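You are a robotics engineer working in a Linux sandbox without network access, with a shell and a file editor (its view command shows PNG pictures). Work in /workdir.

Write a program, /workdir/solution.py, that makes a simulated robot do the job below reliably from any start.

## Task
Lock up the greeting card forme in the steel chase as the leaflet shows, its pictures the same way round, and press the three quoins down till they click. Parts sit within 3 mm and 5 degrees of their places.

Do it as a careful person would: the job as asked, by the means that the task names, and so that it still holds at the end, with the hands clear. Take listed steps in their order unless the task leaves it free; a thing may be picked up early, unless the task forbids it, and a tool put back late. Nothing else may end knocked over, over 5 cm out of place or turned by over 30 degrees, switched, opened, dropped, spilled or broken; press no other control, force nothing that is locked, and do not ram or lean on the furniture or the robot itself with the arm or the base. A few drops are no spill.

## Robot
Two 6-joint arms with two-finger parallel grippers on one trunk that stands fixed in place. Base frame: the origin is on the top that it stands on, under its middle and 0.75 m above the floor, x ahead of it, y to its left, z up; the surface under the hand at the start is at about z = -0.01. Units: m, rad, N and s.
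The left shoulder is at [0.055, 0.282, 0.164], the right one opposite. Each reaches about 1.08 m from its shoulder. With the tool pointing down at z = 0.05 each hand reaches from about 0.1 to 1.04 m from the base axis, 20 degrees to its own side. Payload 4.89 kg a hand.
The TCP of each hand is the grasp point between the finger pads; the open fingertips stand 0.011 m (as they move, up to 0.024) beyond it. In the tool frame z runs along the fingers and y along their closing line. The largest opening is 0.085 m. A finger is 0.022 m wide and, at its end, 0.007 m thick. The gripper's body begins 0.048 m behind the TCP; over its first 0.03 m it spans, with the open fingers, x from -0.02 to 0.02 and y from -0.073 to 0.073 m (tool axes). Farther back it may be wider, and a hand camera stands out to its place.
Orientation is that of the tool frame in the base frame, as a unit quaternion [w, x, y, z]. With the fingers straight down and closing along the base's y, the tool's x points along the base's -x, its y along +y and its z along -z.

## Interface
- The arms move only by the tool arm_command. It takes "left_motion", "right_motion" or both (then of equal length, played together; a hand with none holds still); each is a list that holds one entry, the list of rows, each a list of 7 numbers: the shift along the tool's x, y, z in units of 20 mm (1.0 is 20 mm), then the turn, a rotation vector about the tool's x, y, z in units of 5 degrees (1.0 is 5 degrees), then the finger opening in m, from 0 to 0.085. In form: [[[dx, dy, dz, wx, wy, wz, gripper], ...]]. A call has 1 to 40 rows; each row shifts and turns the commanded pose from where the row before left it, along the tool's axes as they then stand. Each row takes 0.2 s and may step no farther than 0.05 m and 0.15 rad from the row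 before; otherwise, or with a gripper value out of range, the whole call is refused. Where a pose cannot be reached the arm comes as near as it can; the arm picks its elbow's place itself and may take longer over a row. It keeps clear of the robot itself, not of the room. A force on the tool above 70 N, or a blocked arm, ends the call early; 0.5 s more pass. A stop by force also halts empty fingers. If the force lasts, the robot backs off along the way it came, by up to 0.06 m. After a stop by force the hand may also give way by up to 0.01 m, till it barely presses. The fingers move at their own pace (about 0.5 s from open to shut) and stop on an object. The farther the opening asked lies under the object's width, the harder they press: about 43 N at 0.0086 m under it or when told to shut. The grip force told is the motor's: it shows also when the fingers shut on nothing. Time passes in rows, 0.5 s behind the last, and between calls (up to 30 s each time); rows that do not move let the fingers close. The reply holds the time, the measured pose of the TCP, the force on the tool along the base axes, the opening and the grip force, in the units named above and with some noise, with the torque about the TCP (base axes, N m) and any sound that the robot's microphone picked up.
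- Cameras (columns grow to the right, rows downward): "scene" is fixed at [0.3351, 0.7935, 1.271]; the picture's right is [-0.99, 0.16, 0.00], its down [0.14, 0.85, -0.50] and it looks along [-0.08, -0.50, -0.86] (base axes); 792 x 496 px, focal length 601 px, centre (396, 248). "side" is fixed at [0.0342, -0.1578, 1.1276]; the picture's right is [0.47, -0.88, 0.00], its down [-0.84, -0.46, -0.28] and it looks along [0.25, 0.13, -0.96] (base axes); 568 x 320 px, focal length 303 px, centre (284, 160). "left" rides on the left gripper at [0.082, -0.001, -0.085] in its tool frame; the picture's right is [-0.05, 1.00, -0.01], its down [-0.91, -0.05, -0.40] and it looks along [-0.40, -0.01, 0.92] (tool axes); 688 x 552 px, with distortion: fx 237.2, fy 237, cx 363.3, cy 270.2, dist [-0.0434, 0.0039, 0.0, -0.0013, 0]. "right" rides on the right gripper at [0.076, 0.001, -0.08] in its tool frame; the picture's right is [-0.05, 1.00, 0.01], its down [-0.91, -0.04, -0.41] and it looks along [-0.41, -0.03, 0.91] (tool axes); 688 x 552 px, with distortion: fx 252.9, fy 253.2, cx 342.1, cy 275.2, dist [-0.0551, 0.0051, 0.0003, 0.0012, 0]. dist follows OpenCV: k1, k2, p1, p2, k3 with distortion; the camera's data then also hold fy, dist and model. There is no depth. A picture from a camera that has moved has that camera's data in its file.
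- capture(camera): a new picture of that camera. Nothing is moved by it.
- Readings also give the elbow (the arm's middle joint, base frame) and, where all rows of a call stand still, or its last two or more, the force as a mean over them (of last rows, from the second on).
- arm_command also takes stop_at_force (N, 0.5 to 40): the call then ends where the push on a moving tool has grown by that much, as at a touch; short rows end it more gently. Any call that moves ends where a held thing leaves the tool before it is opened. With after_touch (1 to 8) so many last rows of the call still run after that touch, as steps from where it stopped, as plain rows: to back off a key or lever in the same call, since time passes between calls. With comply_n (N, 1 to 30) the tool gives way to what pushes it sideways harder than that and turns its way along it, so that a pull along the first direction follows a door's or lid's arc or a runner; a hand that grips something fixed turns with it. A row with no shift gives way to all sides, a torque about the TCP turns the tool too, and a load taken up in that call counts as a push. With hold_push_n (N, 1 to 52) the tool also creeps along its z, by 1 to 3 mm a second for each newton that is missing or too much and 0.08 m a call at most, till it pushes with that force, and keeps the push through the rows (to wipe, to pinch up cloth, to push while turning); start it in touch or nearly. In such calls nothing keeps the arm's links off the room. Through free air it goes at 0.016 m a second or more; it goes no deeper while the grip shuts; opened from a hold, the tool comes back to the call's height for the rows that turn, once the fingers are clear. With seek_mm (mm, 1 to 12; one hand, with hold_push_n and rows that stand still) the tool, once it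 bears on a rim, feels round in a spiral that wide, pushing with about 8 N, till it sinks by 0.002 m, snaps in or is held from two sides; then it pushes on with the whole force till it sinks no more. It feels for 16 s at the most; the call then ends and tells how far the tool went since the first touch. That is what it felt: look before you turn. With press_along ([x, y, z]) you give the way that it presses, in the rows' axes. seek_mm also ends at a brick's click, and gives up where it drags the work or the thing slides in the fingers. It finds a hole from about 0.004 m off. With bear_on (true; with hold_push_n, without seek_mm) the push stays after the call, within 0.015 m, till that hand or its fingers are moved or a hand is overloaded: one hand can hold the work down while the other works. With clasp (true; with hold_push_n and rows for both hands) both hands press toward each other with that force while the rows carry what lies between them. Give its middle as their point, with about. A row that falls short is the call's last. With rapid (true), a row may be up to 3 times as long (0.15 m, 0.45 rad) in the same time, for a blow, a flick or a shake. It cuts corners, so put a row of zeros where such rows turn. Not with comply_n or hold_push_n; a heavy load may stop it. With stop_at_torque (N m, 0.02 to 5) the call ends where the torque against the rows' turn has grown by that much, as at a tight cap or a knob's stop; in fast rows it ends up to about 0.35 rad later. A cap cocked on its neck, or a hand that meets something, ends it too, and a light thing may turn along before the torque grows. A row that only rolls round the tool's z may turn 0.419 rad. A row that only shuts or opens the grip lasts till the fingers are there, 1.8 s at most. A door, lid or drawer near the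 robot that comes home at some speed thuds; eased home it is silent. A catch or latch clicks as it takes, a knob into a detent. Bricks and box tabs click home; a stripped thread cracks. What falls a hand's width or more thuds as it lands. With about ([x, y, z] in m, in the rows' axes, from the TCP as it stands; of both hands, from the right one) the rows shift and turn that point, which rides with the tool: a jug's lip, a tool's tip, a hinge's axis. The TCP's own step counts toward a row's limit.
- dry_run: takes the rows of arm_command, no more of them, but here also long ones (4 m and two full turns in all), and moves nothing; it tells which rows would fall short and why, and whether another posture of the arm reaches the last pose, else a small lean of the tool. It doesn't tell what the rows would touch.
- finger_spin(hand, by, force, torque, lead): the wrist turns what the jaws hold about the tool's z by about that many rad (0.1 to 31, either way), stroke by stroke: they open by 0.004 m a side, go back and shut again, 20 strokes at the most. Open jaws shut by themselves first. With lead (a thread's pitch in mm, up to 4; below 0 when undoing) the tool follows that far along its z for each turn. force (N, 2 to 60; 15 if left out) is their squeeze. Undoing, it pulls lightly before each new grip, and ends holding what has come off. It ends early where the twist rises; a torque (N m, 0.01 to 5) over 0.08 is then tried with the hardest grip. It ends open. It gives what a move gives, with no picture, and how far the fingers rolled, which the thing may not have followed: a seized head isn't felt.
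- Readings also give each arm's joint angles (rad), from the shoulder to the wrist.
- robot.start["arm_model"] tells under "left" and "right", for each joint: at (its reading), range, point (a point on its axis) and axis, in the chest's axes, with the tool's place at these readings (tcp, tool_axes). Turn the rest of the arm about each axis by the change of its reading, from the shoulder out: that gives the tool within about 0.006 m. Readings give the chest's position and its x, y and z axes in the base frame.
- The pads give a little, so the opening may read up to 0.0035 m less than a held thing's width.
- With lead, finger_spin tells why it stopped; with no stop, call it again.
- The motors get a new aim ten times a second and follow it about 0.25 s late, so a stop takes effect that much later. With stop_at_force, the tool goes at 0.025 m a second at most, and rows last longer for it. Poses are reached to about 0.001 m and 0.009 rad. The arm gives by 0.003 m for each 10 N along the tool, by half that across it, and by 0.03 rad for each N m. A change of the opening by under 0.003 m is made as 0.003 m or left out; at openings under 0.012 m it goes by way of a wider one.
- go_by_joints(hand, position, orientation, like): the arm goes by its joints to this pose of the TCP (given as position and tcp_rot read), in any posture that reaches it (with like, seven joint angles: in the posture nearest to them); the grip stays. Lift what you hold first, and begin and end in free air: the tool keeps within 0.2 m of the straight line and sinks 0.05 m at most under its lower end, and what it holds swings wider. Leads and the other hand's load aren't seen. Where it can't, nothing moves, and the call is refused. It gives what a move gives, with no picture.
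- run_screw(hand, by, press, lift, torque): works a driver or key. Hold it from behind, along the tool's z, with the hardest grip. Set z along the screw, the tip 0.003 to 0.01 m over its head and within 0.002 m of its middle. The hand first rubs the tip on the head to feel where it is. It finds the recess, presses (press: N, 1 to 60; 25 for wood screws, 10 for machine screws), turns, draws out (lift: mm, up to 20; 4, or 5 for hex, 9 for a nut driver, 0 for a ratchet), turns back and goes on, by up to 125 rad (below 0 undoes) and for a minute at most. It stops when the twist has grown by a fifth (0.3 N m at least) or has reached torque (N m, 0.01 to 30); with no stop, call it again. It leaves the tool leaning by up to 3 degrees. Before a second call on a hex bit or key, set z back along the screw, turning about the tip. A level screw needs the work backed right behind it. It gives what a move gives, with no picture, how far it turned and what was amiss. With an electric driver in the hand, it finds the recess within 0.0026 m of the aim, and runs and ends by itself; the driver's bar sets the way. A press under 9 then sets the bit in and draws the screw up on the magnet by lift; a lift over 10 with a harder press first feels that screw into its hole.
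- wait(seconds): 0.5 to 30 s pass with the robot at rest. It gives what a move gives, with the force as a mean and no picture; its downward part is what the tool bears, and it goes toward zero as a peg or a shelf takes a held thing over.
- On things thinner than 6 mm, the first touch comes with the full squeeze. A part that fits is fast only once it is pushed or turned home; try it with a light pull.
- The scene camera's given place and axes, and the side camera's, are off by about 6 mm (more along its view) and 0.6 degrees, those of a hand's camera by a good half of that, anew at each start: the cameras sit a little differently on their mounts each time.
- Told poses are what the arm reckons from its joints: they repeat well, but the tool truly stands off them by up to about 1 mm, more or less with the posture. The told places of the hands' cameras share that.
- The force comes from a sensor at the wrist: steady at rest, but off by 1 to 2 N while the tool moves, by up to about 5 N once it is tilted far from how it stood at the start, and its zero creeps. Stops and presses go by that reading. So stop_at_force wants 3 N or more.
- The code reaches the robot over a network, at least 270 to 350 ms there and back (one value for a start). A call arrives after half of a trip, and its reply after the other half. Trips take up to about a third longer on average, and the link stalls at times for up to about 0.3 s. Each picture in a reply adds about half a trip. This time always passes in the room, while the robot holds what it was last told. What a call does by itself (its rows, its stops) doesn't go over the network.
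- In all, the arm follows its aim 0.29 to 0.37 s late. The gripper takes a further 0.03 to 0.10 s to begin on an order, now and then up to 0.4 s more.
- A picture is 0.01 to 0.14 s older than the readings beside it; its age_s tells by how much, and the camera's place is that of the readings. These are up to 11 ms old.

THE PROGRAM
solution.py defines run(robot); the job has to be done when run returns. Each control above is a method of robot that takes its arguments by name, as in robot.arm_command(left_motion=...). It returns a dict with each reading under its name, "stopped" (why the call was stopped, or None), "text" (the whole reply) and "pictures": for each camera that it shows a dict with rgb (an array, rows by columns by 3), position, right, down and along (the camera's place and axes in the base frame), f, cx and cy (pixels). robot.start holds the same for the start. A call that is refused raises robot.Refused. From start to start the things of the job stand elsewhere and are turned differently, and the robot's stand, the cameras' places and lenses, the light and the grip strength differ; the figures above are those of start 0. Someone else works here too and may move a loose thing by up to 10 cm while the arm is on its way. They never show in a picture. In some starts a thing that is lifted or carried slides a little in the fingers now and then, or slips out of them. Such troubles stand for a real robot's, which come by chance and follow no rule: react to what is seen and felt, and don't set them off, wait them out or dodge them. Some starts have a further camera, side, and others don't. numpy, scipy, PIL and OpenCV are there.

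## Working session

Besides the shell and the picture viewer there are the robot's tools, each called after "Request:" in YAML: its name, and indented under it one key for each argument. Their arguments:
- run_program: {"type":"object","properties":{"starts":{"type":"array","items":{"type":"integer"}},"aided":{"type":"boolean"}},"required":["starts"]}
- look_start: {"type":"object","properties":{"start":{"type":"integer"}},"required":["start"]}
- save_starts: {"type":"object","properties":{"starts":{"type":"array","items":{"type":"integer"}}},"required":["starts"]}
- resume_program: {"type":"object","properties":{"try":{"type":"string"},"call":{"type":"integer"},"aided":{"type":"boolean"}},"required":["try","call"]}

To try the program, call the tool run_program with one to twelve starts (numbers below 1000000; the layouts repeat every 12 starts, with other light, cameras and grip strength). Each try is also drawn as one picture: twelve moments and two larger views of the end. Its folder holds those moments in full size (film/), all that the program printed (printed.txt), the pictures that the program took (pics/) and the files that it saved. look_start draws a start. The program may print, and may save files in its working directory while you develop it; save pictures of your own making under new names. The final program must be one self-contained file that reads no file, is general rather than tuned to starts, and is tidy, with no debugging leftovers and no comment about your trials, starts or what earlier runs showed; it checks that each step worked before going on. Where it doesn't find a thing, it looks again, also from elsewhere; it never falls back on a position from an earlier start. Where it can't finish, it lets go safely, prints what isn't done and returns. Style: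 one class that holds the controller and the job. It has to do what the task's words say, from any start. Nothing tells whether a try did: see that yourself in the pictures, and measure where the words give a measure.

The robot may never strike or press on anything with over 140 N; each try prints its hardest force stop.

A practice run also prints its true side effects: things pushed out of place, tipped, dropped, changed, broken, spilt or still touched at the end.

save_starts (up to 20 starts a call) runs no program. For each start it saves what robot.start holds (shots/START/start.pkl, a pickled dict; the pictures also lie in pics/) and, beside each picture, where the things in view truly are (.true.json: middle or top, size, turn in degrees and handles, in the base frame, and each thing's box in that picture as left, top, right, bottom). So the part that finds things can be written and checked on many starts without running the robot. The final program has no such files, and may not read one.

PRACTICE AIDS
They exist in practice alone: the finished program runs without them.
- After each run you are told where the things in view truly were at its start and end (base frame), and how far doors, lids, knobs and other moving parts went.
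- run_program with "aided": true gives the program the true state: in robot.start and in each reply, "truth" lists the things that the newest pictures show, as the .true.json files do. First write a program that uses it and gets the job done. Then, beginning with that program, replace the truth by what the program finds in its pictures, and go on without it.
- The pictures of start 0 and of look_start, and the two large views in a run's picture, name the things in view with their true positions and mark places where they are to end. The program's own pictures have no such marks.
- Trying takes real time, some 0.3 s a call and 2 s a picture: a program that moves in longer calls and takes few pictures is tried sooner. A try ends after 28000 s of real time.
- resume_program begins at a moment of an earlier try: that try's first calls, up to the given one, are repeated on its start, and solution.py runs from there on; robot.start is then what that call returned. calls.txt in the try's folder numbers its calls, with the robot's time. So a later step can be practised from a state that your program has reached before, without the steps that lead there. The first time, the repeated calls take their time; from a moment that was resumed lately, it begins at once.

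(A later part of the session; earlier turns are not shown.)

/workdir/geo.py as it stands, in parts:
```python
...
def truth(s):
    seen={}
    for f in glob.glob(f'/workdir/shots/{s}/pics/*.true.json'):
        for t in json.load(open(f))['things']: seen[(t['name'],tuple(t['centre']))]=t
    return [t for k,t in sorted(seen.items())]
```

View /workdir/pics/a.png

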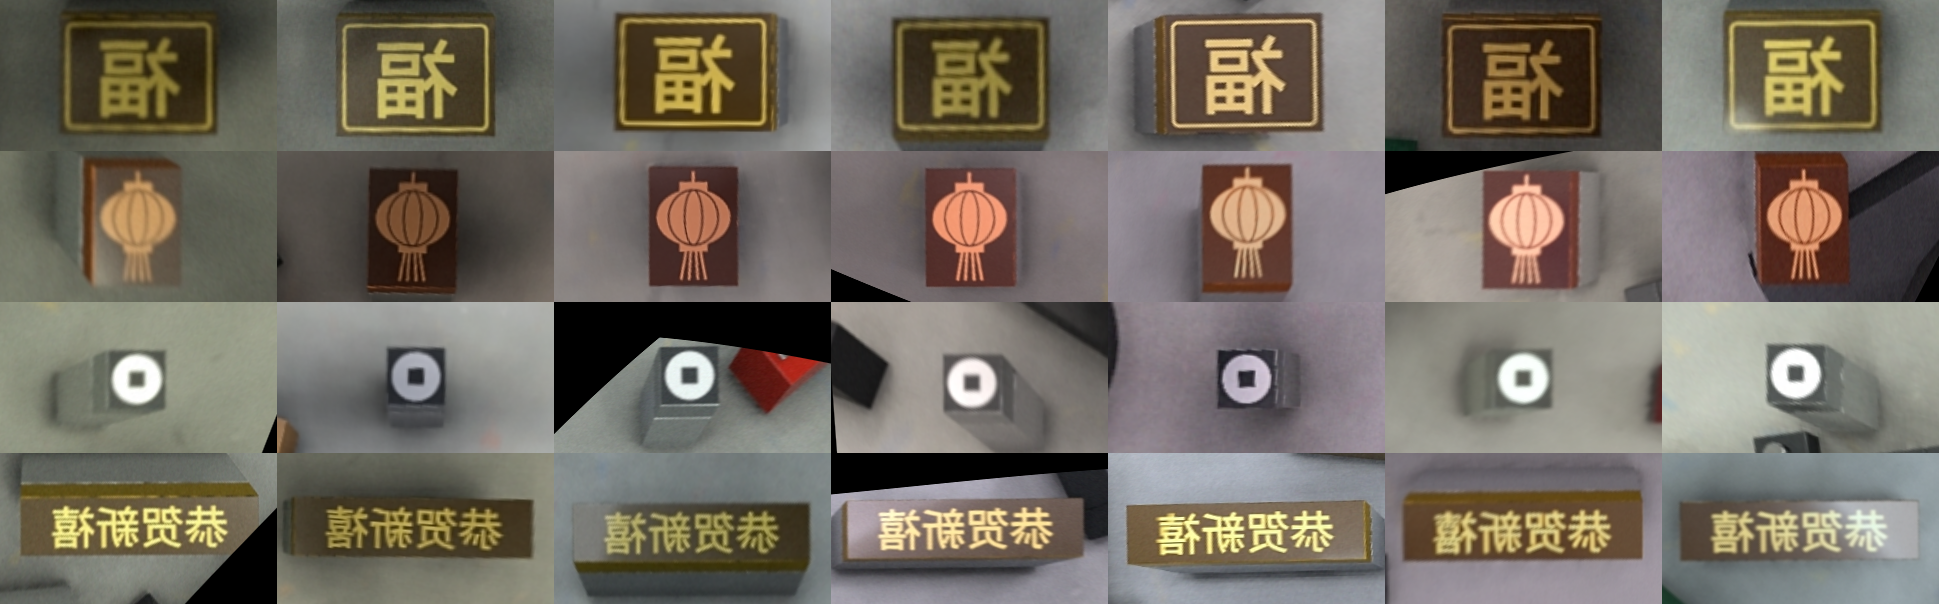

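```bash
cd /workdir; ls dev; cat dev/p0_head.py dev/p1_kin.py dev/p2_view.py
```

```text
base.py
collect.py
collect_full.py
p0_head.py
p1_kin.py
p2_view.py
p3_chase.py
"""Locks up the greeting card forme in the steel chase and presses the quoins home.

Lengths are in metres and angles in radians unless a name says otherwise.
"""
import itertools
from types import SimpleNamespace as Record

import cv2
import numpy as np
from scipy import ndimage
from scipy.optimize import least_squares
from scipy.spatial.transform import Rotation

MM = 0.001
HANDS = ("left", "right")
OTHER = {"left": "right", "right": "left"}
SIDE = {"left": 1.0, "right": -1.0}
OPEN = 0.085
UP = np.array([0.0, 0.0, 1.0])


# ---------------------------------------------------------------- geometry

def turn(axis, angle):
    """Rotation matrices about base axis 0, 1 or 2, for one angle or many."""
    angle = np.asarray(angle, float)
    i, j = (axis + 1) % 3, (axis + 2) % 3
    out = np.zeros(angle.shape + (3, 3))
    out[..., axis, axis] = 1
    out[..., i, i] = out[..., j, j] = np.cos(angle)
    out[..., j, i] = np.sin(angle)
    out[..., i, j] = -np.sin(angle)
    return out


def from_rotvec(vector):
    return Rotation.from_rotvec(vector).as_matrix()


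def to_rotvec(matrix):
    return Rotation.from_matrix(matrix).as_rotvec()


def wrap(angle, period=2 * np.pi):
    return (angle + period / 2) % period - period / 2


def norm(vectors):
    return np.linalg.norm(vectors, axis=-1)


def tool_axes(heading, lean=0.0):
    """Tool pointing down, its camera facing along heading; lean swings the tips that way."""
    return turn(2, heading) @ turn(1, -np.asarray(lean)) @ np.diag([-1.0, 1.0, -1.0])


def tip_length(opening):
    """How far the fingertips stand beyond the TCP at this opening."""
    return np.sqrt(0.0575 ** 2 - (opening / 2 - 0.0057) ** 2) - 0.033


# ---------------------------------------------------------------- arms
# A stance fixes one arm: (swing of the shoulder, reach and height of the wrist, pitch and
# roll of the tool, last joint). The right arm is treated as the mirror image of the left.

SHOULDER = np.array([0.06, 0.42, 0.164])
UPPER_ARM, FOREARM, WRIST, HAND, ASIDE = 0.425, 0.392, 0.1, 0.242, 0.134
STANCE_WEIGHT = np.array([0.5, 1.0, 1.0, 0.3, 0.3, 0.12])


def stance_of(hand, position, axes):
    """Inverse kinematics, for one tool pose or many."""
    mirror = np.array([1.0, SIDE[hand], 1.0])
    axes = axes * mirror[:, None] * mirror
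    wrist = position * mirror - HAND * axes[..., 2]
    x, y = wrist[..., 0] - SHOULDER[0], wrist[..., 1] - SHOULDER[1]
    reach = np.sqrt(np.maximum(x * x + y * y - ASIDE ** 2, 0))
    swing = wrap(np.arctan2(y, x) + np.arctan2(ASIDE, reach))
    local = turn(2, -swing) @ axes @ tool_axes(0)
    pitch = np.arctan2(local[..., 0, 2], local[..., 2, 2])
    roll = -np.arcsin(np.clip(local[..., 1, 2], -1, 1))
    rest = turn(0, -roll) @ turn(1, -pitch) @ local
    last = np.arctan2(rest[..., 1, 0], rest[..., 0, 0])
    return np.stack(np.broadcast_arrays(swing, reach, wrist[..., 2], pitch, roll, last), -1)


def pose_of(hand, stance):
    """Forward kinematics, for one stance or many."""
    swing, reach, height, pitch, roll, last = np.moveaxis(np.asarray(stance, float), -1, 0)
    plane = turn(2, swing)
    axes = plane @ turn(1, pitch) @ turn(0, roll) @ tool_axes(last)
    wrist = SHOULDER + plane[..., 0] * reach[..., None] - plane[..., 1] * ASIDE
    wrist[..., 2] = height
    mirror = np.array([1.0, SIDE[hand], 1.0])
    return (wrist + HAND * axes[..., 2]) * mirror, axes * mirror[:, None] * mirror


def chain(a, b, radius, count):
    """Balls (x, y, z, radius) in a row from a to b."""
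    a, b = np.broadcast_arrays(np.asarray(a, float), np.asarray(b, float))
    centres = a[..., None, :] + (b - a)[..., None, :] * np.linspace(0, 1, count)[:, None]
    return np.concatenate([centres, np.full(centres.shape[:-1] + (1,), radius)], -1)


MAST = np.vstack([chain([0, 0, 0.0], [0, 0, 0.05], 0.06, 3),
                  chain([-0.13, 0, 0.1], [0.045, 0, 0.1], 0.034, 8),
                  chain([0, 0, 0.12], [-0.19, 0, 0.9], 0.03, 24)])


def arm_balls(hand, stances, opening):
    """Balls that cover an arm in each stance, and whether the joints allow that stance."""
    swing, reach, height, pitch, roll, last = stances.T
    plane = turn(2, swing)
    mirror = np.array([1.0, SIDE[hand], 1.0])

    def at(ahead, aside, above):
        local = np.stack(np.broadcast_arrays(ahead, aside, above, swing)[:3], -1)
        return (SHOULDER + np.einsum("nij,nj->ni", plane, local)) * mirror

    x, z = reach - WRIST * np.cos(pitch), height - SHOULDER[2] + WRIST * np.sin(pitch)
    span = np.maximum(np.hypot(x, z), MM)
    cosine = (UPPER_ARM ** 2 + span ** 2 - FOREARM ** 2) / (2 * UPPER_ARM * span)
    lift = np.arctan2(x, z) - np.arccos(np.clip(cosine, -1, 1))
    ex, ez = UPPER_ARM * np.sin(lift), UPPER_ARM * np.cos(lift)
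    allowed = ((span > 0.135) & (span < 0.803) & (lift > -1.55) & (reach > 0.08)
               & (abs(swing) < 2.9) & (abs(last) < 3.0) & (abs(roll) < 1.15))
    position, axes = pose_of(hand, stances)
    wrist = position - HAND * axes[..., 2]
    knee = at(x, -ASIDE, z)
    half, tip = opening / 2, tip_length(opening)
    local = np.array([[0.078, 0, -0.097, 0.03], [0.05, 0, -0.11, 0.02], [-0.044, 0, -0.1, 0.03]]
                     + [[0, side * y, along, radius] for side in (-1, 1) for y, along, radius in
                        [(0.018, -0.075, 0.028), (0.053, -0.072, 0.021),
                         (0.036 + half / 2, tip - 0.072, 0.02), (half + 0.016, tip - 0.052, 0.02),
                         (half + 0.008, tip - 0.03, 0.014), (half + 0.004, tip - 0.011, 0.011)]])
    gripper = position[:, None] + np.einsum("nij,kj->nki", axes, local[:, :3])
    radii = np.broadcast_to(local[:, 3:], gripper.shape[:2] + (1,))
    return Record(
        allowed=allowed, position=position, axes=axes,
        root=np.concatenate([chain(at(0, 0, -0.16), at(0, 0, -0.13), 0.076, 2),
                             chain(at(0, 0, -0.09), at(0, 0, 0.032), 0.066, 4),
                             chain(at(0, -0.04, 0), at(0, -0.165, 0), 0.066, 4),
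                             chain(at(0, -0.138, 0), at(ex, -0.138, ez), 0.054, 11)], 1),
        elbow=chain(at(ex, -0.16, ez), at(ex, -0.007, ez), 0.066, 5),
        forearm=chain(at(ex, -0.007, ez), at(x, -0.007, z), 0.044, 12),
        wrist=np.concatenate([chain(at(x, 0.012, z), knee, 0.045, 5),
                              chain(knee - 0.2 * (wrist - knee), wrist, 0.045, 5)], 1),
        hand=np.concatenate([chain(wrist - 0.02 * axes[..., 2], position - 0.115 * axes[..., 2], 0.042, 7),
                             np.concatenate([gripper, radii], -1)], 1))


def all_balls(arm):
    return np.concatenate([arm.root, arm.elbow, arm.forearm, arm.wrist, arm.hand], 1)


def gap(a, b):
    """Least distance between two sets of balls, for each stance."""
    p, q = a[..., :3], b[..., :3]
    square = (p * p).sum(-1)[..., None] + (q * q).sum(-1)[..., None, :] - 2 * p @ np.swapaxes(q, -1, -2)
    return (np.sqrt(np.maximum(square, 0)) - a[..., 3:] - b[..., None, :, 3]).min((-1, -2))


def own_gap(arm):
    """Clearance of an arm from itself and from the mast."""
    outer = np.concatenate([arm.forearm[:, 7:], arm.wrist, arm.hand], 1)
    return np.minimum.reduce([gap(outer[:, 5:], arm.root), gap(outer[:, :5], arm.root[:, :10]),
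                              gap(arm.hand[:, 4:], arm.forearm), gap(all_balls(arm), MAST) + 0.01])


def between(a, b, step=0.012):
    count = int(np.ceil(abs((b - a) * STANCE_WEIGHT).sum() / step)) + 1
    return np.linspace(a, b, max(count, 2))


def find_route(start, goal, is_free, rng):
    """Stances from start to goal whose straight links are free, or None."""
    def linked(a, b):
        return is_free(between(a, b, 0.08)).all() and is_free(between(a, b)).all()

    def length(route):
        return sum(norm((b - a) * STANCE_WEIGHT) for a, b in zip(route, route[1:]))

    if linked(start, goal):
        return [start, goal]
    trees = [[[start]], [[goal]]]
    routes = []
    for attempt in range(900):
        mine, theirs = trees[attempt % 2], trees[1 - attempt % 2]
        spread = np.array([0.4, 0.15, 0.12, 0.0, 0.0, 0.5]) * rng.uniform(0.3, 1.5)
        share = rng.uniform(size=6)
        share[4] = share[3]
        aim = start + (goal - start) * share + rng.normal(size=6) * spread + [0, 0, 0.06, 0, 0, 0]
        branch = min(mine, key=lambda b: norm((b[-1] - aim) * STANCE_WEIGHT))
        steps = between(branch[-1], aim)
        reached = np.argmin(np.append(is_free(steps), False))
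        if reached < 4:
            continue
        branch = branch + [steps[reached - 2]]
        mine.append(branch)
        near = min(theirs, key=lambda b: norm((b[-1] - branch[-1]) * STANCE_WEIGHT))
        for other in (theirs[0], near):
            if linked(branch[-1], other[-1]):
                routes.append((branch + other[::-1])[::1 - 2 * (attempt % 2)])
                break
        if len(routes) >= 5:
            break
    if not routes:
        return None
    route, short = min(routes, key=length), [start]
    while len(route) > 1:
        far = next(i for i in range(len(route) - 1, 0, -1) if i == 1 or linked(route[0], route[i]))
        route = route[far:]
        short.append(route[0])
    return short


# ---------------------------------------------------------------- pictures

CORNERS = np.array([[-1, -1], [1, -1], [1, 1], [-1, 1]]) / 2


def make_view(picture):
    """A picture with its camera as told; mount_camera corrects that place."""
    axes = Rotation.from_matrix(np.array([picture[k] for k in ("right", "down", "along")]).T).as_matrix()
    position = np.array(picture["position"], float)
    image = np.asarray(picture["rgb"], np.float32) / 255
    lens = np.array([[picture["f"], 0, picture["cx"]],
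                     [0, picture.get("fy", picture["f"]), picture["cy"]], [0, 0, 1]], float)
    return Record(image=image, lens=lens, dist=np.array(picture.get("dist", np.zeros(5)), float),
                  told=(position, axes), position=position, axes=axes,
                  clear=np.ones(image.shape[:2], np.uint8))


def mount_camera(view, mount):
    """Applies a mount error (shift and turn in the camera's axes) to the told place."""
    position, axes = view.told
    view.position, view.axes = position + axes @ mount[:3], axes @ from_rotvec(mount[3:])


def project(view, points):
    """Pixels of base-frame points; those far outside the lens's field land off the picture."""
    local = (points - view.position) @ view.axes
    depth = np.maximum(local[..., 2], norm(local[..., :2]) / 2.6 + 1e-6)
    x, y = local[..., 0] / depth, local[..., 1] / depth
    k1, k2, p1, p2, k3 = view.dist
    r2 = np.minimum(x * x + y * y, 4.0)
    radial = 1 + r2 * (k1 + r2 * (k2 + r2 * k3))
    bent = np.stack([x * radial + 2 * p1 * x * y + p2 * (r2 + 2 * x * x),
                     y * radial + 2 * p2 * x * y + p1 * (r2 + 2 * y * y)], -1)
    return bent * np.diag(view.lens)[:2] + view.lens[:2, 2]


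def rays(view, pixels):
    flat = cv2.undistortPoints(np.asarray(pixels, float).reshape(-1, 1, 2), view.lens, view.dist)[:, 0]
    directions = np.c_[flat, np.ones(len(flat))] @ view.axes.T
    return directions / norm(directions)[:, None]


def sample(image, pixels, mode=cv2.INTER_LINEAR):
    """Values of an image at any array of pixels; zero outside it."""
    flat = np.asarray(pixels, np.float32).reshape(-1, 2)
    padded = np.resize(flat, (len(flat) // 1024 + 1, 1024, 2))
    values = cv2.remap(image, padded, None, mode).reshape((-1,) + image.shape[2:])
    return values[:len(flat)].reshape(np.shape(pixels)[:-1] + image.shape[2:])


def in_sight(view, pixels):
    return sample(view.clear, pixels, cv2.INTER_NEAREST) > 0


def mask_robot(view, position, axes, opening, balls):
    """Marks the pixels that show this hand's fingers or any other part of the robot."""
    height, width = view.clear.shape
    grid = np.stack(np.meshgrid(np.arange(1.5, width, 4), np.arange(1.5, height, 4)), -1)
    offsets = balls[:, :3] - view.position
    along = rays(view, grid) @ offsets.T
    hit = ((along > 0) & ((offsets ** 2).sum(1) - along ** 2 < balls[:, 3] ** 2)).any(1)
    hidden = cv2.resize(hit.reshape(grid.shape[:2]).astype(np.uint8), (width, height))
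    half, tip = opening / 2, tip_length(opening)
    blocks = [((-0.011, 0.011), (half, half + 0.008), (tip, tip - 0.038)),
              ((-0.009, 0.009), (half, half + 0.015), (tip - 0.006, tip - 0.038)),
              ((-0.018, 0.018), (half - 0.002, half + 0.032), (tip - 0.039, tip - 0.06)),
              ((-0.02, 0.02), (half / 2, 0.075), (tip - 0.06, -0.085)),
              ((-0.02, 0.035), (0, 0.075), (-0.06, -0.09))]
    for block, side in itertools.product(blocks, (-1, 1)):
        corners = position + (np.array(list(itertools.product(*block))) * [1, side, 1]) @ axes.T
        cv2.fillConvexPoly(hidden, cv2.convexHull(project(view, corners).astype(np.int32)), 1)
    hidden[[0, -1]] = hidden[:, [0, -1]] = 1
    view.clear = 1 - cv2.dilate(hidden, np.ones((7, 7), np.uint8))


def plan_grid(centre, half_size, cell, yaw=0.0):
    """Base-frame points of a level grid; its first index runs along yaw."""
    steps = [np.arange(-round(half / cell), round(half / cell) + 1) * cell for half in half_size]
    x, y = np.meshgrid(*steps, indexing="ij")
    return centre + np.stack([x, y, 0 * x], -1) @ turn(2, yaw).T


def plan_picture(view, points):
    """The colours that a view shows at these points, and which of them it sees."""
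    pixels = project(view, points)
    return sample(view.image, pixels), in_sight(view, pixels)


def trace_edges(view, points, directions, reach, lighter_left=False):
    """For points on model edges: the picture's nearest strong edge, its normal and strength.

    With lighter_left only edges that are lighter on the left of their direction count.
    """
    pixels = project(view, points)
    tangents = project(view, points + MM * directions) - pixels
    tangents /= norm(tangents)[:, None] + 1e-9
    normals = np.c_[tangents[:, 1], -tangents[:, 0]]
    steps = np.arange(-reach - 2, reach + 2.1, 0.5)
    places = pixels[:, None] + steps[:, None] * normals[:, None]
    profile = sum(sample(view.image, places + k * tangents[:, None]) for k in (-1.5, -0.5, 0.5, 1.5)) / 4
    slope = ndimage.gaussian_filter1d(profile, 1.2, axis=1, order=1, mode="nearest") * 2
    slope = np.maximum(slope.mean(-1), 0) if lighter_left else norm(slope)
    best = np.argmax((slope * np.exp(-0.5 * (steps / reach) ** 2))[:, 3:-3], 1) + 3
    rows = np.arange(len(points))
    for _ in range(2):
        best += np.argmax([slope[rows, best + k] for k in (-1, 0, 1)], 0) - 1
    before, peak, after = (slope[rows, best + k] for k in (-1, 0, 1))
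    shift = steps[best] + 0.25 * np.clip((after - before) / (2 * peak - before - after + 1e-9), -1, 1)
    found = pixels + shift[:, None] * normals
    good = in_sight(view, found + 2 * normals) & in_sight(view, found - 2 * normals) & in_sight(view, pixels)
    return found, normals, peak * (good & (peak >= np.maximum(before, after)))
```

```bash
cd /workdir; cat dev/p3_chase.py; cat dev/collect.py; cat dev/ds.py ds.py geo.py show.py mont.py 2>/dev/null
```

```text
# ---------------------------------------------------------------- the chase
# Chase frame: origin in the middle of its bed, x toward the leaflet's top, y to its left.
# Its measures, and those of the parts, are multiplied by a scale that is found on the spot.

BED = np.array([148, 212]) * MM
RIM_WIDTH, RIM_HEIGHT, BED_THICKNESS = 14 * MM, 14.8 * MM, 5 * MM


def spot_chase(views):
    """Rough place of the dark frame with a light bed, and how well it fits."""
    cell = 4 * MM
    grid = plan_grid(np.array([0.32, 0, 0.014]), (0.34, 0.55), cell)
    total, count = 0, 0
    for view in views:
        image, seen = plan_picture(view, grid)
        grey = image.mean(-1)
        total = total - np.log(np.clip(grey / np.median(grey[seen]), 0.45, 1.5)) * seen
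        count = count + seen
    dark = (total / np.maximum(count, 1)).astype(np.float32)
    patch = plan_grid(np.zeros(3), (0.18, 0.18), cell)
    best = Record(score=-1)
    for scale, yaw in itertools.product(np.arange(0.88, 1.13, 0.04), np.radians(np.arange(-90, 90, 3))):
        local = (patch @ turn(2, yaw))[..., :2]
        beyond = np.concatenate([local, -local], -1) - np.tile(BED, 2) * scale / 2
        out, bar = beyond.max(-1), beyond.argmax(-1)
        rim = (out > 0) & (out < RIM_WIDTH * scale)
        beside = (out > -0.03) & (out < 0.026) & ~rim
        bars = [cv2.filter2D(dark, -1, np.float32(a / a.sum() - b / b.sum()), borderType=cv2.BORDER_CONSTANT)
                for a, b in ((rim & (bar == k), beside & (bar == k)) for k in range(4))]
        score = (np.mean(bars, 0) + np.min(bars, 0)) / 2
        if score.max() > best.score:
            centre = grid.reshape(-1, 3)[score.argmax()] - RIM_HEIGHT * UP
            best = Record(score=score.max(), centre=centre, yaw=yaw, scale=scale)
    return best


def chase_edges():
    """Points on the chase's edges, their directions and the normals of the adjoining walls."""
    share = np.linspace(0.06, 0.94, 24)[:, None]
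    rows = []
    for size, height, outward in ((BED, RIM_HEIGHT, -1), (BED + 2 * RIM_WIDTH, RIM_HEIGHT, 1), (BED, 0, -1)):
        corners = np.c_[CORNERS * size, np.full(4, height)]
        for a, b in zip(corners, np.roll(corners, -1, 0)):
            along = (b - a) / norm(b - a) + 0 * share
            rows.append([a + (b - a) * share, along, outward * np.cross(along, UP)])
    return np.concatenate(rows, 1)


def fit_chase(views, chase, mount=None):
    """Fits the chase to its edges in the views; with no mount given, the camera's mount too."""
    points, directions, normals = chase_edges()
    low, inner = points[:, 2] == 0, (points * normals).sum(1) < 0
    values = np.r_[chase.centre, chase.yaw, chase.scale, np.zeros(6) if mount is None else mount]
    first = values.copy()
    slack = np.r_[0.05, 0.05, 0.02, 0.3, 0.2, 0.003, 0.003, 0.006, 0.006, 0.006, 0.006]
    if mount is not None:
        slack[[2, 4, 5, 6, 7, 8, 9, 10]] = 1e-6

    def misfit(values):
        placed = values[:3] + values[4] * points @ turn(2, values[3]).T
        errors = []
        for view, index, found, normal in traces:
            mount_camera(view, values[5:])
            errors.append(((project(view, placed[index]) - found) * normal).sum(1))
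        return np.concatenate(errors + [(values - first) / slack])

    for reach in (24, 14, 8, 5, 2.5, 2, 2):
        axes = turn(2, values[3])
        placed = values[:3] + values[4] * points @ axes.T
        traces = []
        for view in views:
            mount_camera(view, values[5:])
            sight = view.position - placed
            facing = (normals @ axes.T * sight).sum(1) / sight[:, 2]
            outline = np.where(low, facing > 0.15, facing < -0.03)
            index = np.flatnonzero(outline | (facing > 0.4) if reach < 4 else outline & inner)
            found, normal, strength = trace_edges(view, placed[index], directions[index] @ axes.T,
                                                  reach, lighter_left=reach >= 4)
            good = strength > 0.01
            traces.append((view, index[good], found[good], normal[good]))
        fit = least_squares(misfit, values, loss="cauchy" if reach < 10 else "soft_l1",
                            f_scale=reach / 5, x_scale=slack)
        values = fit.x
    errors = abs(misfit(values))
    return Record(centre=values[:3], yaw=values[3], scale=values[4], mount=values[5:],
                  score=(errors < 0.8).mean() * (len(errors) > 60 * len(views)))


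import pickle
CH={(0.296,-0.325):(0.305,-0.015,0.157),(0.004,-0.192):(0.231,-0.132,-0.262),(0.108,-0.298):(0.273,-0.024,0.105),(-0.001,-0.229):(0.285,-0.126,-0.03)}
CH=CHX
class J:
    def __init__(s,robot):
        s.robot=robot;s.state=dict(robot.start);s.opening={h:OPEN for h in HANDS};s.rng=np.random.default_rng(0);s.log=[]
        key=tuple([t for t in robot.start['truth'] if t['name']=='blue spring quoin'][0]['centre'][:2]);s.ch=CH[key]
    def pose(s,h):
        w,x,y,z=s.state[h+'_tcp_rot'];return np.array(s.state[h+'_position']),Rotation.from_quat([x,y,z,w]).as_matrix()
    def stance(s,h): return stance_of(h,*s.pose(h))
    def clearance(s,h,S):
        arm=arm_balls(h,S,s.opening[h]);B=all_balls(arm);o=OTHER[h]
        g=np.minimum(own_gap(arm),gap(B,all_balls(arm_balls(o,s.stance(o)[None],OPEN))))
        L=(B[...,:3]-[s.ch[0],s.ch[1],0])@turn(2,s.ch[2])
        d=np.maximum.reduce([(0.15+0.5*L[...,2]-L[...,0])*0.89,L[...,2]-0.26,abs(L[...,1])-0.36])-B[...,3]
        d=np.minimum(d,0.45-L[...,0]-B[...,3])
        return np.where(arm.allowed,np.minimum(g,d.min(1)),-1)
    def follow(s,h,poses,hold=0,**k):
        p0,R0=s.pose(h);rows=[]
        for p,R in poses:
            rv=to_rotvec(R0.T@R);n=max(1,int(np.ceil(max(norm(p-p0)/0.049,norm(rv)/0.147))))
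            for i in range(n):
                rows.append([*((R0@from_rotvec(rv*i/n)).T@(p-p0)/n/0.02).tolist(),*(np.degrees(rv/n)/5).tolist(),s.opening[h]])
            p0,R0=p,R
        rows+=[[0]*6+[s.opening[h]]]*hold
        for i in range(0,len(rows),40):
            r=s.robot.arm_command(**{h+'_motion':[rows[i:i+40]]},**k);s.state.update(r)
            if r['stopped']: print('stopped',r['stopped']);break
        q,Q=s.pose(h);s.err=np.round((q-p0)*1000,1),np.round(np.degrees(to_rotvec(Q@R0.T)),2)
        if norm(q-p0)>0.003:print('ERR',s.err)
        return r
    def travel(s,h,goal):
        a=s.stance(h);m=min(0.03,s.clearance(h,np.array([a,goal])).min()-0.002)
        route=find_route(a,goal,lambda S:s.clearance(h,S)>m,s.rng)
        if route is None: print('no route');return False
        poses=[]
        for a,b in zip(route,route[1:]):
            P,R=pose_of(h,np.linspace(a,b,21))
            n=int(np.ceil(20*max(norm(np.diff(P,axis=0)).max()/0.047,norm(to_rotvec(np.swapaxes(R[1:],1,2)@R[:-1])).max()/0.14)))
            poses+=list(zip(*pose_of(h,np.linspace(a,b,n+1)[1:])));poses.append(poses[-1])
        s.follow(h,poses[:-1]);return True
    def snap(s,h,tag):
        r=s.robot.capture(camera=h);p=dict(r['pictures'][h]);p['rgb']=cv2.imencode('.png',p['rgb'])[1]
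        s.log.append(dict(tag=tag,hand=h,pic=p,state={k:v for k,v in s.state.items() if k not in('pictures','text','truth','arm_model')},truth=r['truth']))
    def look(s,h,tag,cam,heading,lean=0):
        for dz,dx in [(0,0),(0.03,-0.03),(0.03,0.04),(0.06,-0.06),(0.06,0.08),(0.12,-0.08),(0.12,0.12)]:
            R=tool_axes(heading,lean);g=stance_of(h,np.array(cam)+[dx,0,dz]-R@[0.08,0,-0.083],R)
            if s.clearance(h,g[None])[0]>0.03 and s.travel(h,g): s.snap(h,tag);return
        print('skip',h,tag,cam)
def run(robot):
    j=J(robot)
    for h in HANDS:
        p,R=j.pose(h);j.follow(h,[(np.array([p[0],p[1],max(p[2],0.34)]),R)])
    x,y,a=j.ch;C=turn(2,a)
    for h in HANDS:
        sd=SIDE[h]
        j.travel(OTHER[h],np.array([2.0,0.35,0.55,0,0,0]))
        j.look(h,'survey',(0.3,0.42*sd,0.36),1.3*sd)
        j.look(h,'survey',(0.28,0.12*sd,0.42),0)
        j.look(h,'survey',(0.36,-0.36*sd,0.36),-1.3*sd)
        j.look(h,'survey',(0.18,-0.18*sd,0.33),-2.5*sd)
        for hd,back,z,lean in((-3.0,0.04,0.19,0),(-1.57,0.02,0.2,-0.2),(-1.57,0.15,0.19,0.35),(0,0.04,0.19,0),(1.2,0.03,0.22,0)):
            hd=a+hd*sd;j.look(h,'calib',np.array([x,y,z])-back*turn(2,hd)[:,0],hd,lean)
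        j.opening[h]=0.016;R=tool_axes(a);j.travel(h,stance_of(h,np.array([x,y,0.04]),R))
        for k in range(3): j.follow(h,[(np.array([x,y,0.04]),R)]);print(j.err)
        for k in range(2): j.follow(h,[],hold=1);print('still',j.err)
        j.snap(h,'low')
        r=j.follow(h,[(np.array([x,y,z]),R) for z in np.arange(0.039,0.005,-0.001)],stop_at_force=4)
        print('touch',j.pose(h)[0],r[h+'_contact_force'],r[h+'_opening']);j.log.append(dict(tag='touch',hand=h,p=j.pose(h)[0],F=r[h+'_contact_force']))
        j.follow(h,[(np.array([x,y,0.06]),R)]);j.opening[h]=OPEN
    j.travel('right',np.array([2.0,0.35,0.55,0,0,0]));j.snap('scene','scene')
    pickle.dump(j.log,open('data.pkl','wb'))
import pickle,glob,os,sys
from geo import truth
for _f in sorted(glob.glob('/workdir/dev/p[0-5]*.py')): exec(compile(open(_f).read(),_f,'exec'))
def st_pose(st,h):
    w,x,y,z=st[h+'_tcp_rot'];return np.array(st[h+'_position']),Rotation.from_quat([x,y,z,w]).as_matrix()
def to_view(l):
    p=dict(l['pic']);p['rgb']=cv2.imdecode(p['rgb'],1);v=make_view(p);h=l['hand'];st=l['state']
    if h in HANDS:
        o=OTHER[h];me=arm_balls(h,stance_of(h,*st_pose(st,h))[None],OPEN);ot=arm_balls(o,stance_of(o,*st_pose(st,o))[None],OPEN)
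        mask_robot(v,*st_pose(st,h),st[h+'_opening'],np.vstack([MAST,me.root[0],all_balls(ot)[0]]))
    v.hand=h;v.tag=l['tag'];v.log=l
    return v
def dataset(s,tags=None):
    L=pickle.load(open(f'/workdir/runs/008_start{s}/data.pkl','rb'))
    return [to_view(l) for l in L if 'pic' in l and (tags is None or l['tag'] in tags)],{l['hand']:l['p'][2]-tip_length(0.016) for l in L if l['tag']=='touch'}
def true_scale(s): return [t for t in truth(s) if t['name']=='long wooden stick'][0]['size'][0]/0.168
import numpy as np, cv2, json, pickle
def KD(c):
    K=np.array([[c['f'],0,c['cx']],[0,c.get('fy',c['f']),c['cy']],[0,0,1.]])
    return K,np.array(c.get('dist',[0]*5),float)
def RC(c): return np.array([c['right'],c['down'],c['along']],float).T
def rays(c,uv):
    K,D=KD(c); n=cv2.undistortPoints(np.array(uv,float).reshape(-1,1,2),K,D).reshape(-1,2)
    d=np.c_[n,np.ones(len(n))]@RC(c).T
    return d/np.linalg.norm(d,axis=1,keepdims=True)
def onz(c,uv,z):
    d=rays(c,uv);p=np.array(c['position']);return p+d*((z-p[2])/d[:,2:3])
def proj(c,P):
    K,D=KD(c); q=(np.array(P,float).reshape(-1,3)-c['position'])@RC(c)
    return cv2.projectPoints(q,np.zeros(3),np.zeros(3),K,D)[0].reshape(-1,2)
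def tri(obs):
    A=np.zeros((3,3));b=np.zeros(3)
    for c,uv in obs:
        d=rays(c,[uv])[0];M=np.eye(3)-np.outer(d,d);A+=M;b+=M@np.array(c['position'])
    return np.linalg.solve(A,b)
def load(path):
    c=json.load(open(path.replace('.png','.json')));c['rgb']=cv2.imread(path)[:,:,::-1].copy()
    for k in('position','right','down','along'): c[k]=np.array(c[k])
    return c
import glob
def truth(s):
    seen={}
    for f in glob.glob(f'/workdir/shots/{s}/pics/*.true.json'):
        for t in json.load(open(f))['things']: seen[(t['name'],tuple(t['centre']))]=t
    return [t for k,t in sorted(seen.items())]
from ds import *
def tile(ims,cols,out='pics/a.png',sc=1):
    ims=[np.clip(i*255,0,255).astype('u1') if i.dtype!=np.uint8 else i for i in ims]
    ims=[cv2.resize(i,None,fx=sc,fy=sc,interpolation=cv2.INTER_AREA if sc<1 else cv2.INTER_CUBIC) for i in ims]
    H=max(i.shape[0] for i in ims);W=max(i.shape[1] for i in ims)
    ims=[cv2.copyMakeBorder(i,0,H-i.shape[0],0,W-i.shape[1],0) for i in ims]
    while len(ims)%cols: ims.append(ims[0]*0)
    cv2.imwrite(out,np.vstack([np.hstack(ims[i:i+cols]) for i in range(0,len(ims),cols)])[:,:,::-1])
def masked(v):
    i=v.image.copy();e=cv2.morphologyEx(v.clear,cv2.MORPH_GRADIENT,np.ones((2,2),'u1'));i[e>0]=(1,0,1);return i[:440]
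import sys,cv2,numpy as np
# usage: mont.py out cols scale rot(0/1) crop(x0,y0,x1,y1 or -) files...
out,cols,sc,rot,crop=sys.argv[1],int(sys.argv[2]),float(sys.argv[3]),int(sys.argv[4]),sys.argv[5]
ims=[]
for f in sys.argv[6:]:
    i=cv2.imread(f)
    if crop!='-':
        a,b,c,d=map(int,crop.split(','));i=i[b:d,a:c]
    if rot:i=i[::-1,::-1]
    i=cv2.resize(i,None,fx=sc,fy=sc,interpolation=cv2.INTER_CUBIC if sc>1 else cv2.INTER_AREA)
    cv2.putText(i,f.split('/')[-1],(3,12),0,0.4,(0,255,255),1);ims.append(i)
H=max(i.shape[0] for i in ims);W=max(i.shape[1] for i in ims)
ims=[cv2.copyMakeBorder(i,0,H-i.shape[0],0,W-i.shape[1],0) for i in ims]
while len(ims)%cols: ims.append(ims[0]*0)
cv2.imwrite(out,np.vstack([np.hstack(ims[i:i+cols]) for i in range(0,len(ims),cols)]))
```

```bash
cd /workdir; cat dev/collect_full.py | tail -40; cat col.py; cat ch3.py; ls runs | head -50; ls pics | head -50; python -c "
from geo import *
for t in truth(0): print(t)
"
```

```text
            poses+=list(zip(*pose_of(h,np.linspace(a,b,n+1)[1:])));poses.append(poses[-1])
        s.follow(h,poses[:-1]);return True
    def snap(s,h,tag):
        r=s.robot.capture(camera=h);p=dict(r['pictures'][h]);p['rgb']=cv2.imencode('.png',p['rgb'])[1]
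        s.log.append(dict(tag=tag,hand=h,pic=p,state={k:v for k,v in s.state.items() if k not in('pictures','text','truth','arm_model')},truth=r['truth']))
    def look(s,h,tag,cam,heading,lean=0):
        for dz,dx in [(0,0),(0.03,-0.03),(0.03,0.04),(0.06,-0.06),(0.06,0.08),(0.12,-0.08),(0.12,0.12)]:
            R=tool_axes(heading,lean);g=stance_of(h,np.array(cam)+[dx,0,dz]-R@[0.08,0,-0.083],R)
            if s.clearance(h,g[None])[0]>0.03 and s.travel(h,g): s.snap(h,tag);return
        print('skip',h,tag,cam)
def run(robot):
    j=J(robot)
    for h in HANDS:
        p,R=j.pose(h);j.follow(h,[(np.array([p[0],p[1],max(p[2],0.34)]),R)])
    x,y,a=j.ch;C=turn(2,a)
    for h in HANDS:
        sd=SIDE[h]
        j.travel(OTHER[h],np.array([2.0,0.62,0.55,0,0,0]))
        j.look(h,'survey',(0.3,0.42*sd,0.36),1.3*sd)
        j.look(h,'survey',(0.28,0.12*sd,0.42),0)
        j.look(h,'survey',(0.36,-0.36*sd,0.36),-1.3*sd)
        j.look(h,'survey',(0.18,-0.18*sd,0.33),-2.5*sd)
        for hd,back,z,lean in((-3.0,0.04,0.19,0),(-1.57,0.02,0.2,-0.2),(-1.57,0.15,0.19,0.35),(0,0.04,0.19,0),(1.2,0.03,0.22,0)):
            hd=a+hd*sd;j.look(h,'calib',np.array([x,y,z])-back*turn(2,hd)[:,0],hd,lean)
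        j.opening[h]=0.016;R=tool_axes(a);j.travel(h,stance_of(h,np.array([x,y,0.04]),R))
        j.snap(h,'low')
        r=j.follow(h,[(np.array([x,y,z]),R) for z in np.arange(0.039,0.005,-0.001)],stop_at_force=4)
        j.log.append(dict(tag='touch',hand=h,p=j.pose(h)[0],F=r[h+'_contact_force']))
        j.follow(h,[(np.array([x,y,0.06]),R)]);j.opening[h]=OPEN
        T={}
        for l in [dict(truth=robot.start['truth'])]+j.log:
            for t in l.get('truth',[]): T[tuple(t['centre'])]=t
        T=[t for t in T.values() if t['size'][2]<0.03];j.rng.shuffle(T);n=0
        for t in T:
            hd=np.radians(t['yaw'])+j.rng.integers(4)*np.pi/2
            for k in range(4):
                g=stance_of(h,np.array(t['centre'])+[0,0,0.075],tool_axes(hd+k*np.pi/2))
                if n<6 and j.clearance(h,g[None])[0]>0.03 and j.travel(h,g): j.snap(h,'close');j.log[-1]['part']=t;n+=1;break
    j.travel('right',np.array([2.0,0.62,0.55,0,0,0]));j.snap('scene','scene')
    pickle.dump(j.log,open('data.pkl','wb'))
from show import *
C=pickle.load(open('chases.pkl','rb'));S={};F={}
for s in range(12):
    V,_=dataset(s,('calib','survey','close'));T=truth(s)
    for v in V:
        c=C[s,v.hand];mount_camera(v,c.mount)
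        im,ok=plan_picture(v,plan_grid(np.array([0.3,0,0]),(0.2,0.55),0.005));tab=np.median(im[ok],0)
        for t in T:
            R=turn(2,np.radians(t['yaw']));ce=np.array(t['centre']);ce[2]=t['foot_top_z'][1]
            P=ce+(plan_grid(np.zeros(3),(0.35,0.35),0.05)*t['size'])@R.T;im,ok=plan_picture(v,P);d=norm(ce-v.position)
            if ok.all() and d<0.5 and (v.position-ce)[2]/d>0.6:
                im=im.reshape(-1,3)/tab;o=np.argsort(im.sum(1))
                S.setdefault(t['name'],[]).append([im[o[20:60]].mean(0),im[o[-40:-10]].mean(0)])
                if 'die' in t['name'] and d<0.24:
                    im,ok=plan_picture(v,ce+c.scale*plan_grid(np.zeros(3),(0.055,0.03),0.0004)@R.T)
                    F.setdefault(t['name'],[]).append(np.swapaxes(im,0,1)[::-1])
for n,a in S.items():
    a=np.array(a,'f4');hsv=cv2.cvtColor(a,cv2.COLOR_RGB2HSV);hsv[...,0]=wrap(hsv[...,0]-100,360)+100
    print(n,len(a))
    for k in (0,1) if 'die' in n or 'quoin' in n else (0,): print('    ',*[np.round(np.percentile(hsv[:,k,j],[1,10,50,90,99]),2 if j else 0) for j in range(3)])
tile([i for n in F for i in F[n][::max(1,len(F[n])//7)][:7]],7)
from ds import *
import time
C={}
for s in range(12):
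    V,touch=dataset(s,('calib','survey'));sc=true_scale(s)
    for h in HANDS:
        t=time.time();r=spot_chase([v for v in V if v.hand==h and v.tag=='survey'][1:2])
        c=fit_chase([v for v in V if v.hand==h and v.tag=='calib'],r);C[s,h]=c
        print(s,h[0],round(r.score,2),np.round((r.centre-c.centre)*1000),np.round(c.centre*1000,1),round((c.centre[2]-touch[h])*1000,1),round(np.degrees(c.yaw),2),round(c.scale,4),round(c.scale/sc,4),round(c.score,2),round(time.time()-t,1))
pickle.dump(C,open('chases.pkl','wb'))
for n in sorted({t['name'] for t in truth(0)}):
    A=np.array([np.array([t for t in truth(s) if t['name']==n][0]['size'])*1000 for s in range(12)]);S=np.array([(C[s,'left'].scale+C[s,'right'].scale)/2 for s in range(12)])[:,None]
    print(n,np.round(((A-.5)/S).max(0),2),np.round(((A+.5)/S).min(0),2))
002_start4
003_start0
004_start0
005_start0
006_start0
007_start0
008_start0
008_start1
008_start10
008_start11
008_start2
008_start3
008_start4
008_start5
008_start6
008_start7
008_start8
008_start9
a.png
b.png
m0.png
m1.png
{'name': 'big brass die', 'centre': [0.296, -0.325, 0.002], 'size': [0.065, 0.049, 0.024], 'yaw': -115.0, 'tilt': 0, 'foot_top_z': [-0.01, 0.014]}
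{'name': 'black quad', 'centre': [0.195, -0.329, 0.0], 'size': [0.024, 0.024, 0.02], 'yaw': -17.0, 'tilt': 0, 'foot_top_z': [-0.01, 0.01]}
{'name': 'black quad', 'centre': [0.339, -0.368, 0.0], 'size': [0.024, 0.024, 0.02], 'yaw': 80.0, 'tilt': 0, 'foot_top_z': [-0.01, 0.01]}
{'name': 'blue spring quoin', 'centre': [0.488, -0.26, 0.0], 'size': [0.028, 0.041, 0.02], 'yaw': 118.0, 'tilt': 0, 'foot_top_z': [-0.01, 0.01], 'box': [-8, 152, 31, 191]}
{'name': 'copper lantern die', 'centre': [0.237, -0.478, 0.002], 'size': [0.037, 0.049, 0.024], 'yaw': -96.0, 'tilt': 0, 'foot_top_z': [-0.01, 0.014]}
{'name': 'copper lantern die', 'centre': [0.375, -0.179, 0.002], 'size': [0.037, 0.049, 0.024], 'yaw': -116.0, 'tilt': 0, 'foot_top_z': [-0.01, 0.014], 'box': [-5, 44, 39, 104]}
{'name': 'dark side stick', 'centre': [0.5, 0.323, -0.001], 'size': [0.016, 0.123, 0.017], 'yaw': -74.0, 'tilt': 0, 'foot_top_z': [-0.01, 0.008], 'box': [383, 94, 420, 194]}
{'name': 'green spacer', 'centre': [0.229, 0.246, 0.0], 'size': [0.016, 0.049, 0.02], 'yaw': 175.0, 'tilt': 0, 'foot_top_z': [-0.01, 0.01]}
{'name': 'green spacer', 'centre': [0.459, -0.072, 0.0], 'size': [0.016, 0.049, 0.02], 'yaw': 102.0, 'tilt': 0, 'foot_top_z': [-0.01, 0.01], 'box': [89, 112, 136, 159]}
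{'name': 'long brass die', 'centre': [0.296, -0.216, 0.002], 'size': [0.098, 0.024, 0.024], 'yaw': 149.0, 'tilt': 0, 'foot_top_z': [-0.01, 0.014]}
{'name': 'long wooden stick', 'centre': [0.185, 0.17, -0.001], 'size': [0.172, 0.016, 0.017], 'yaw': 83.0, 'tilt': 0, 'foot_top_z': [-0.01, 0.008]}
{'name': 'long wooden stick', 'centre': [0.226, 0.461, -0.001], 'size': [0.172, 0.016, 0.017], 'yaw': -82.0, 'tilt': 0, 'foot_top_z': [-0.01, 0.008]}
{'name': 'long wooden stick', 'centre': [0.444, 0.071, -0.001], 'size': [0.172, 0.016, 0.017], 'yaw': -60.0, 'tilt': 0, 'foot_top_z': [-0.01, 0.008], 'box': [159, 59, 267, 160]}
{'name': 'red spring quoin', 'centre': [0.186, 0.298, 0.0], 'size': [0.051, 0.028, 0.02], 'yaw': 2.0, 'tilt': 0, 'foot_top_z': [-0.01, 0.01]}
{'name': 'red spring quoin', 'centre': [0.462, -0.325, 0.0], 'size': [0.051, 0.028, 0.02], 'yaw': -135.0, 'tilt': 0, 'foot_top_z': [-0.01, 0.01]}
{'name': 'small coin die', 'centre': [0.101, -0.001, 0.002], 'size': [0.024, 0.024, 0.024], 'yaw': -111.0, 'tilt': 0, 'foot_top_z': [-0.01, 0.014]}
```

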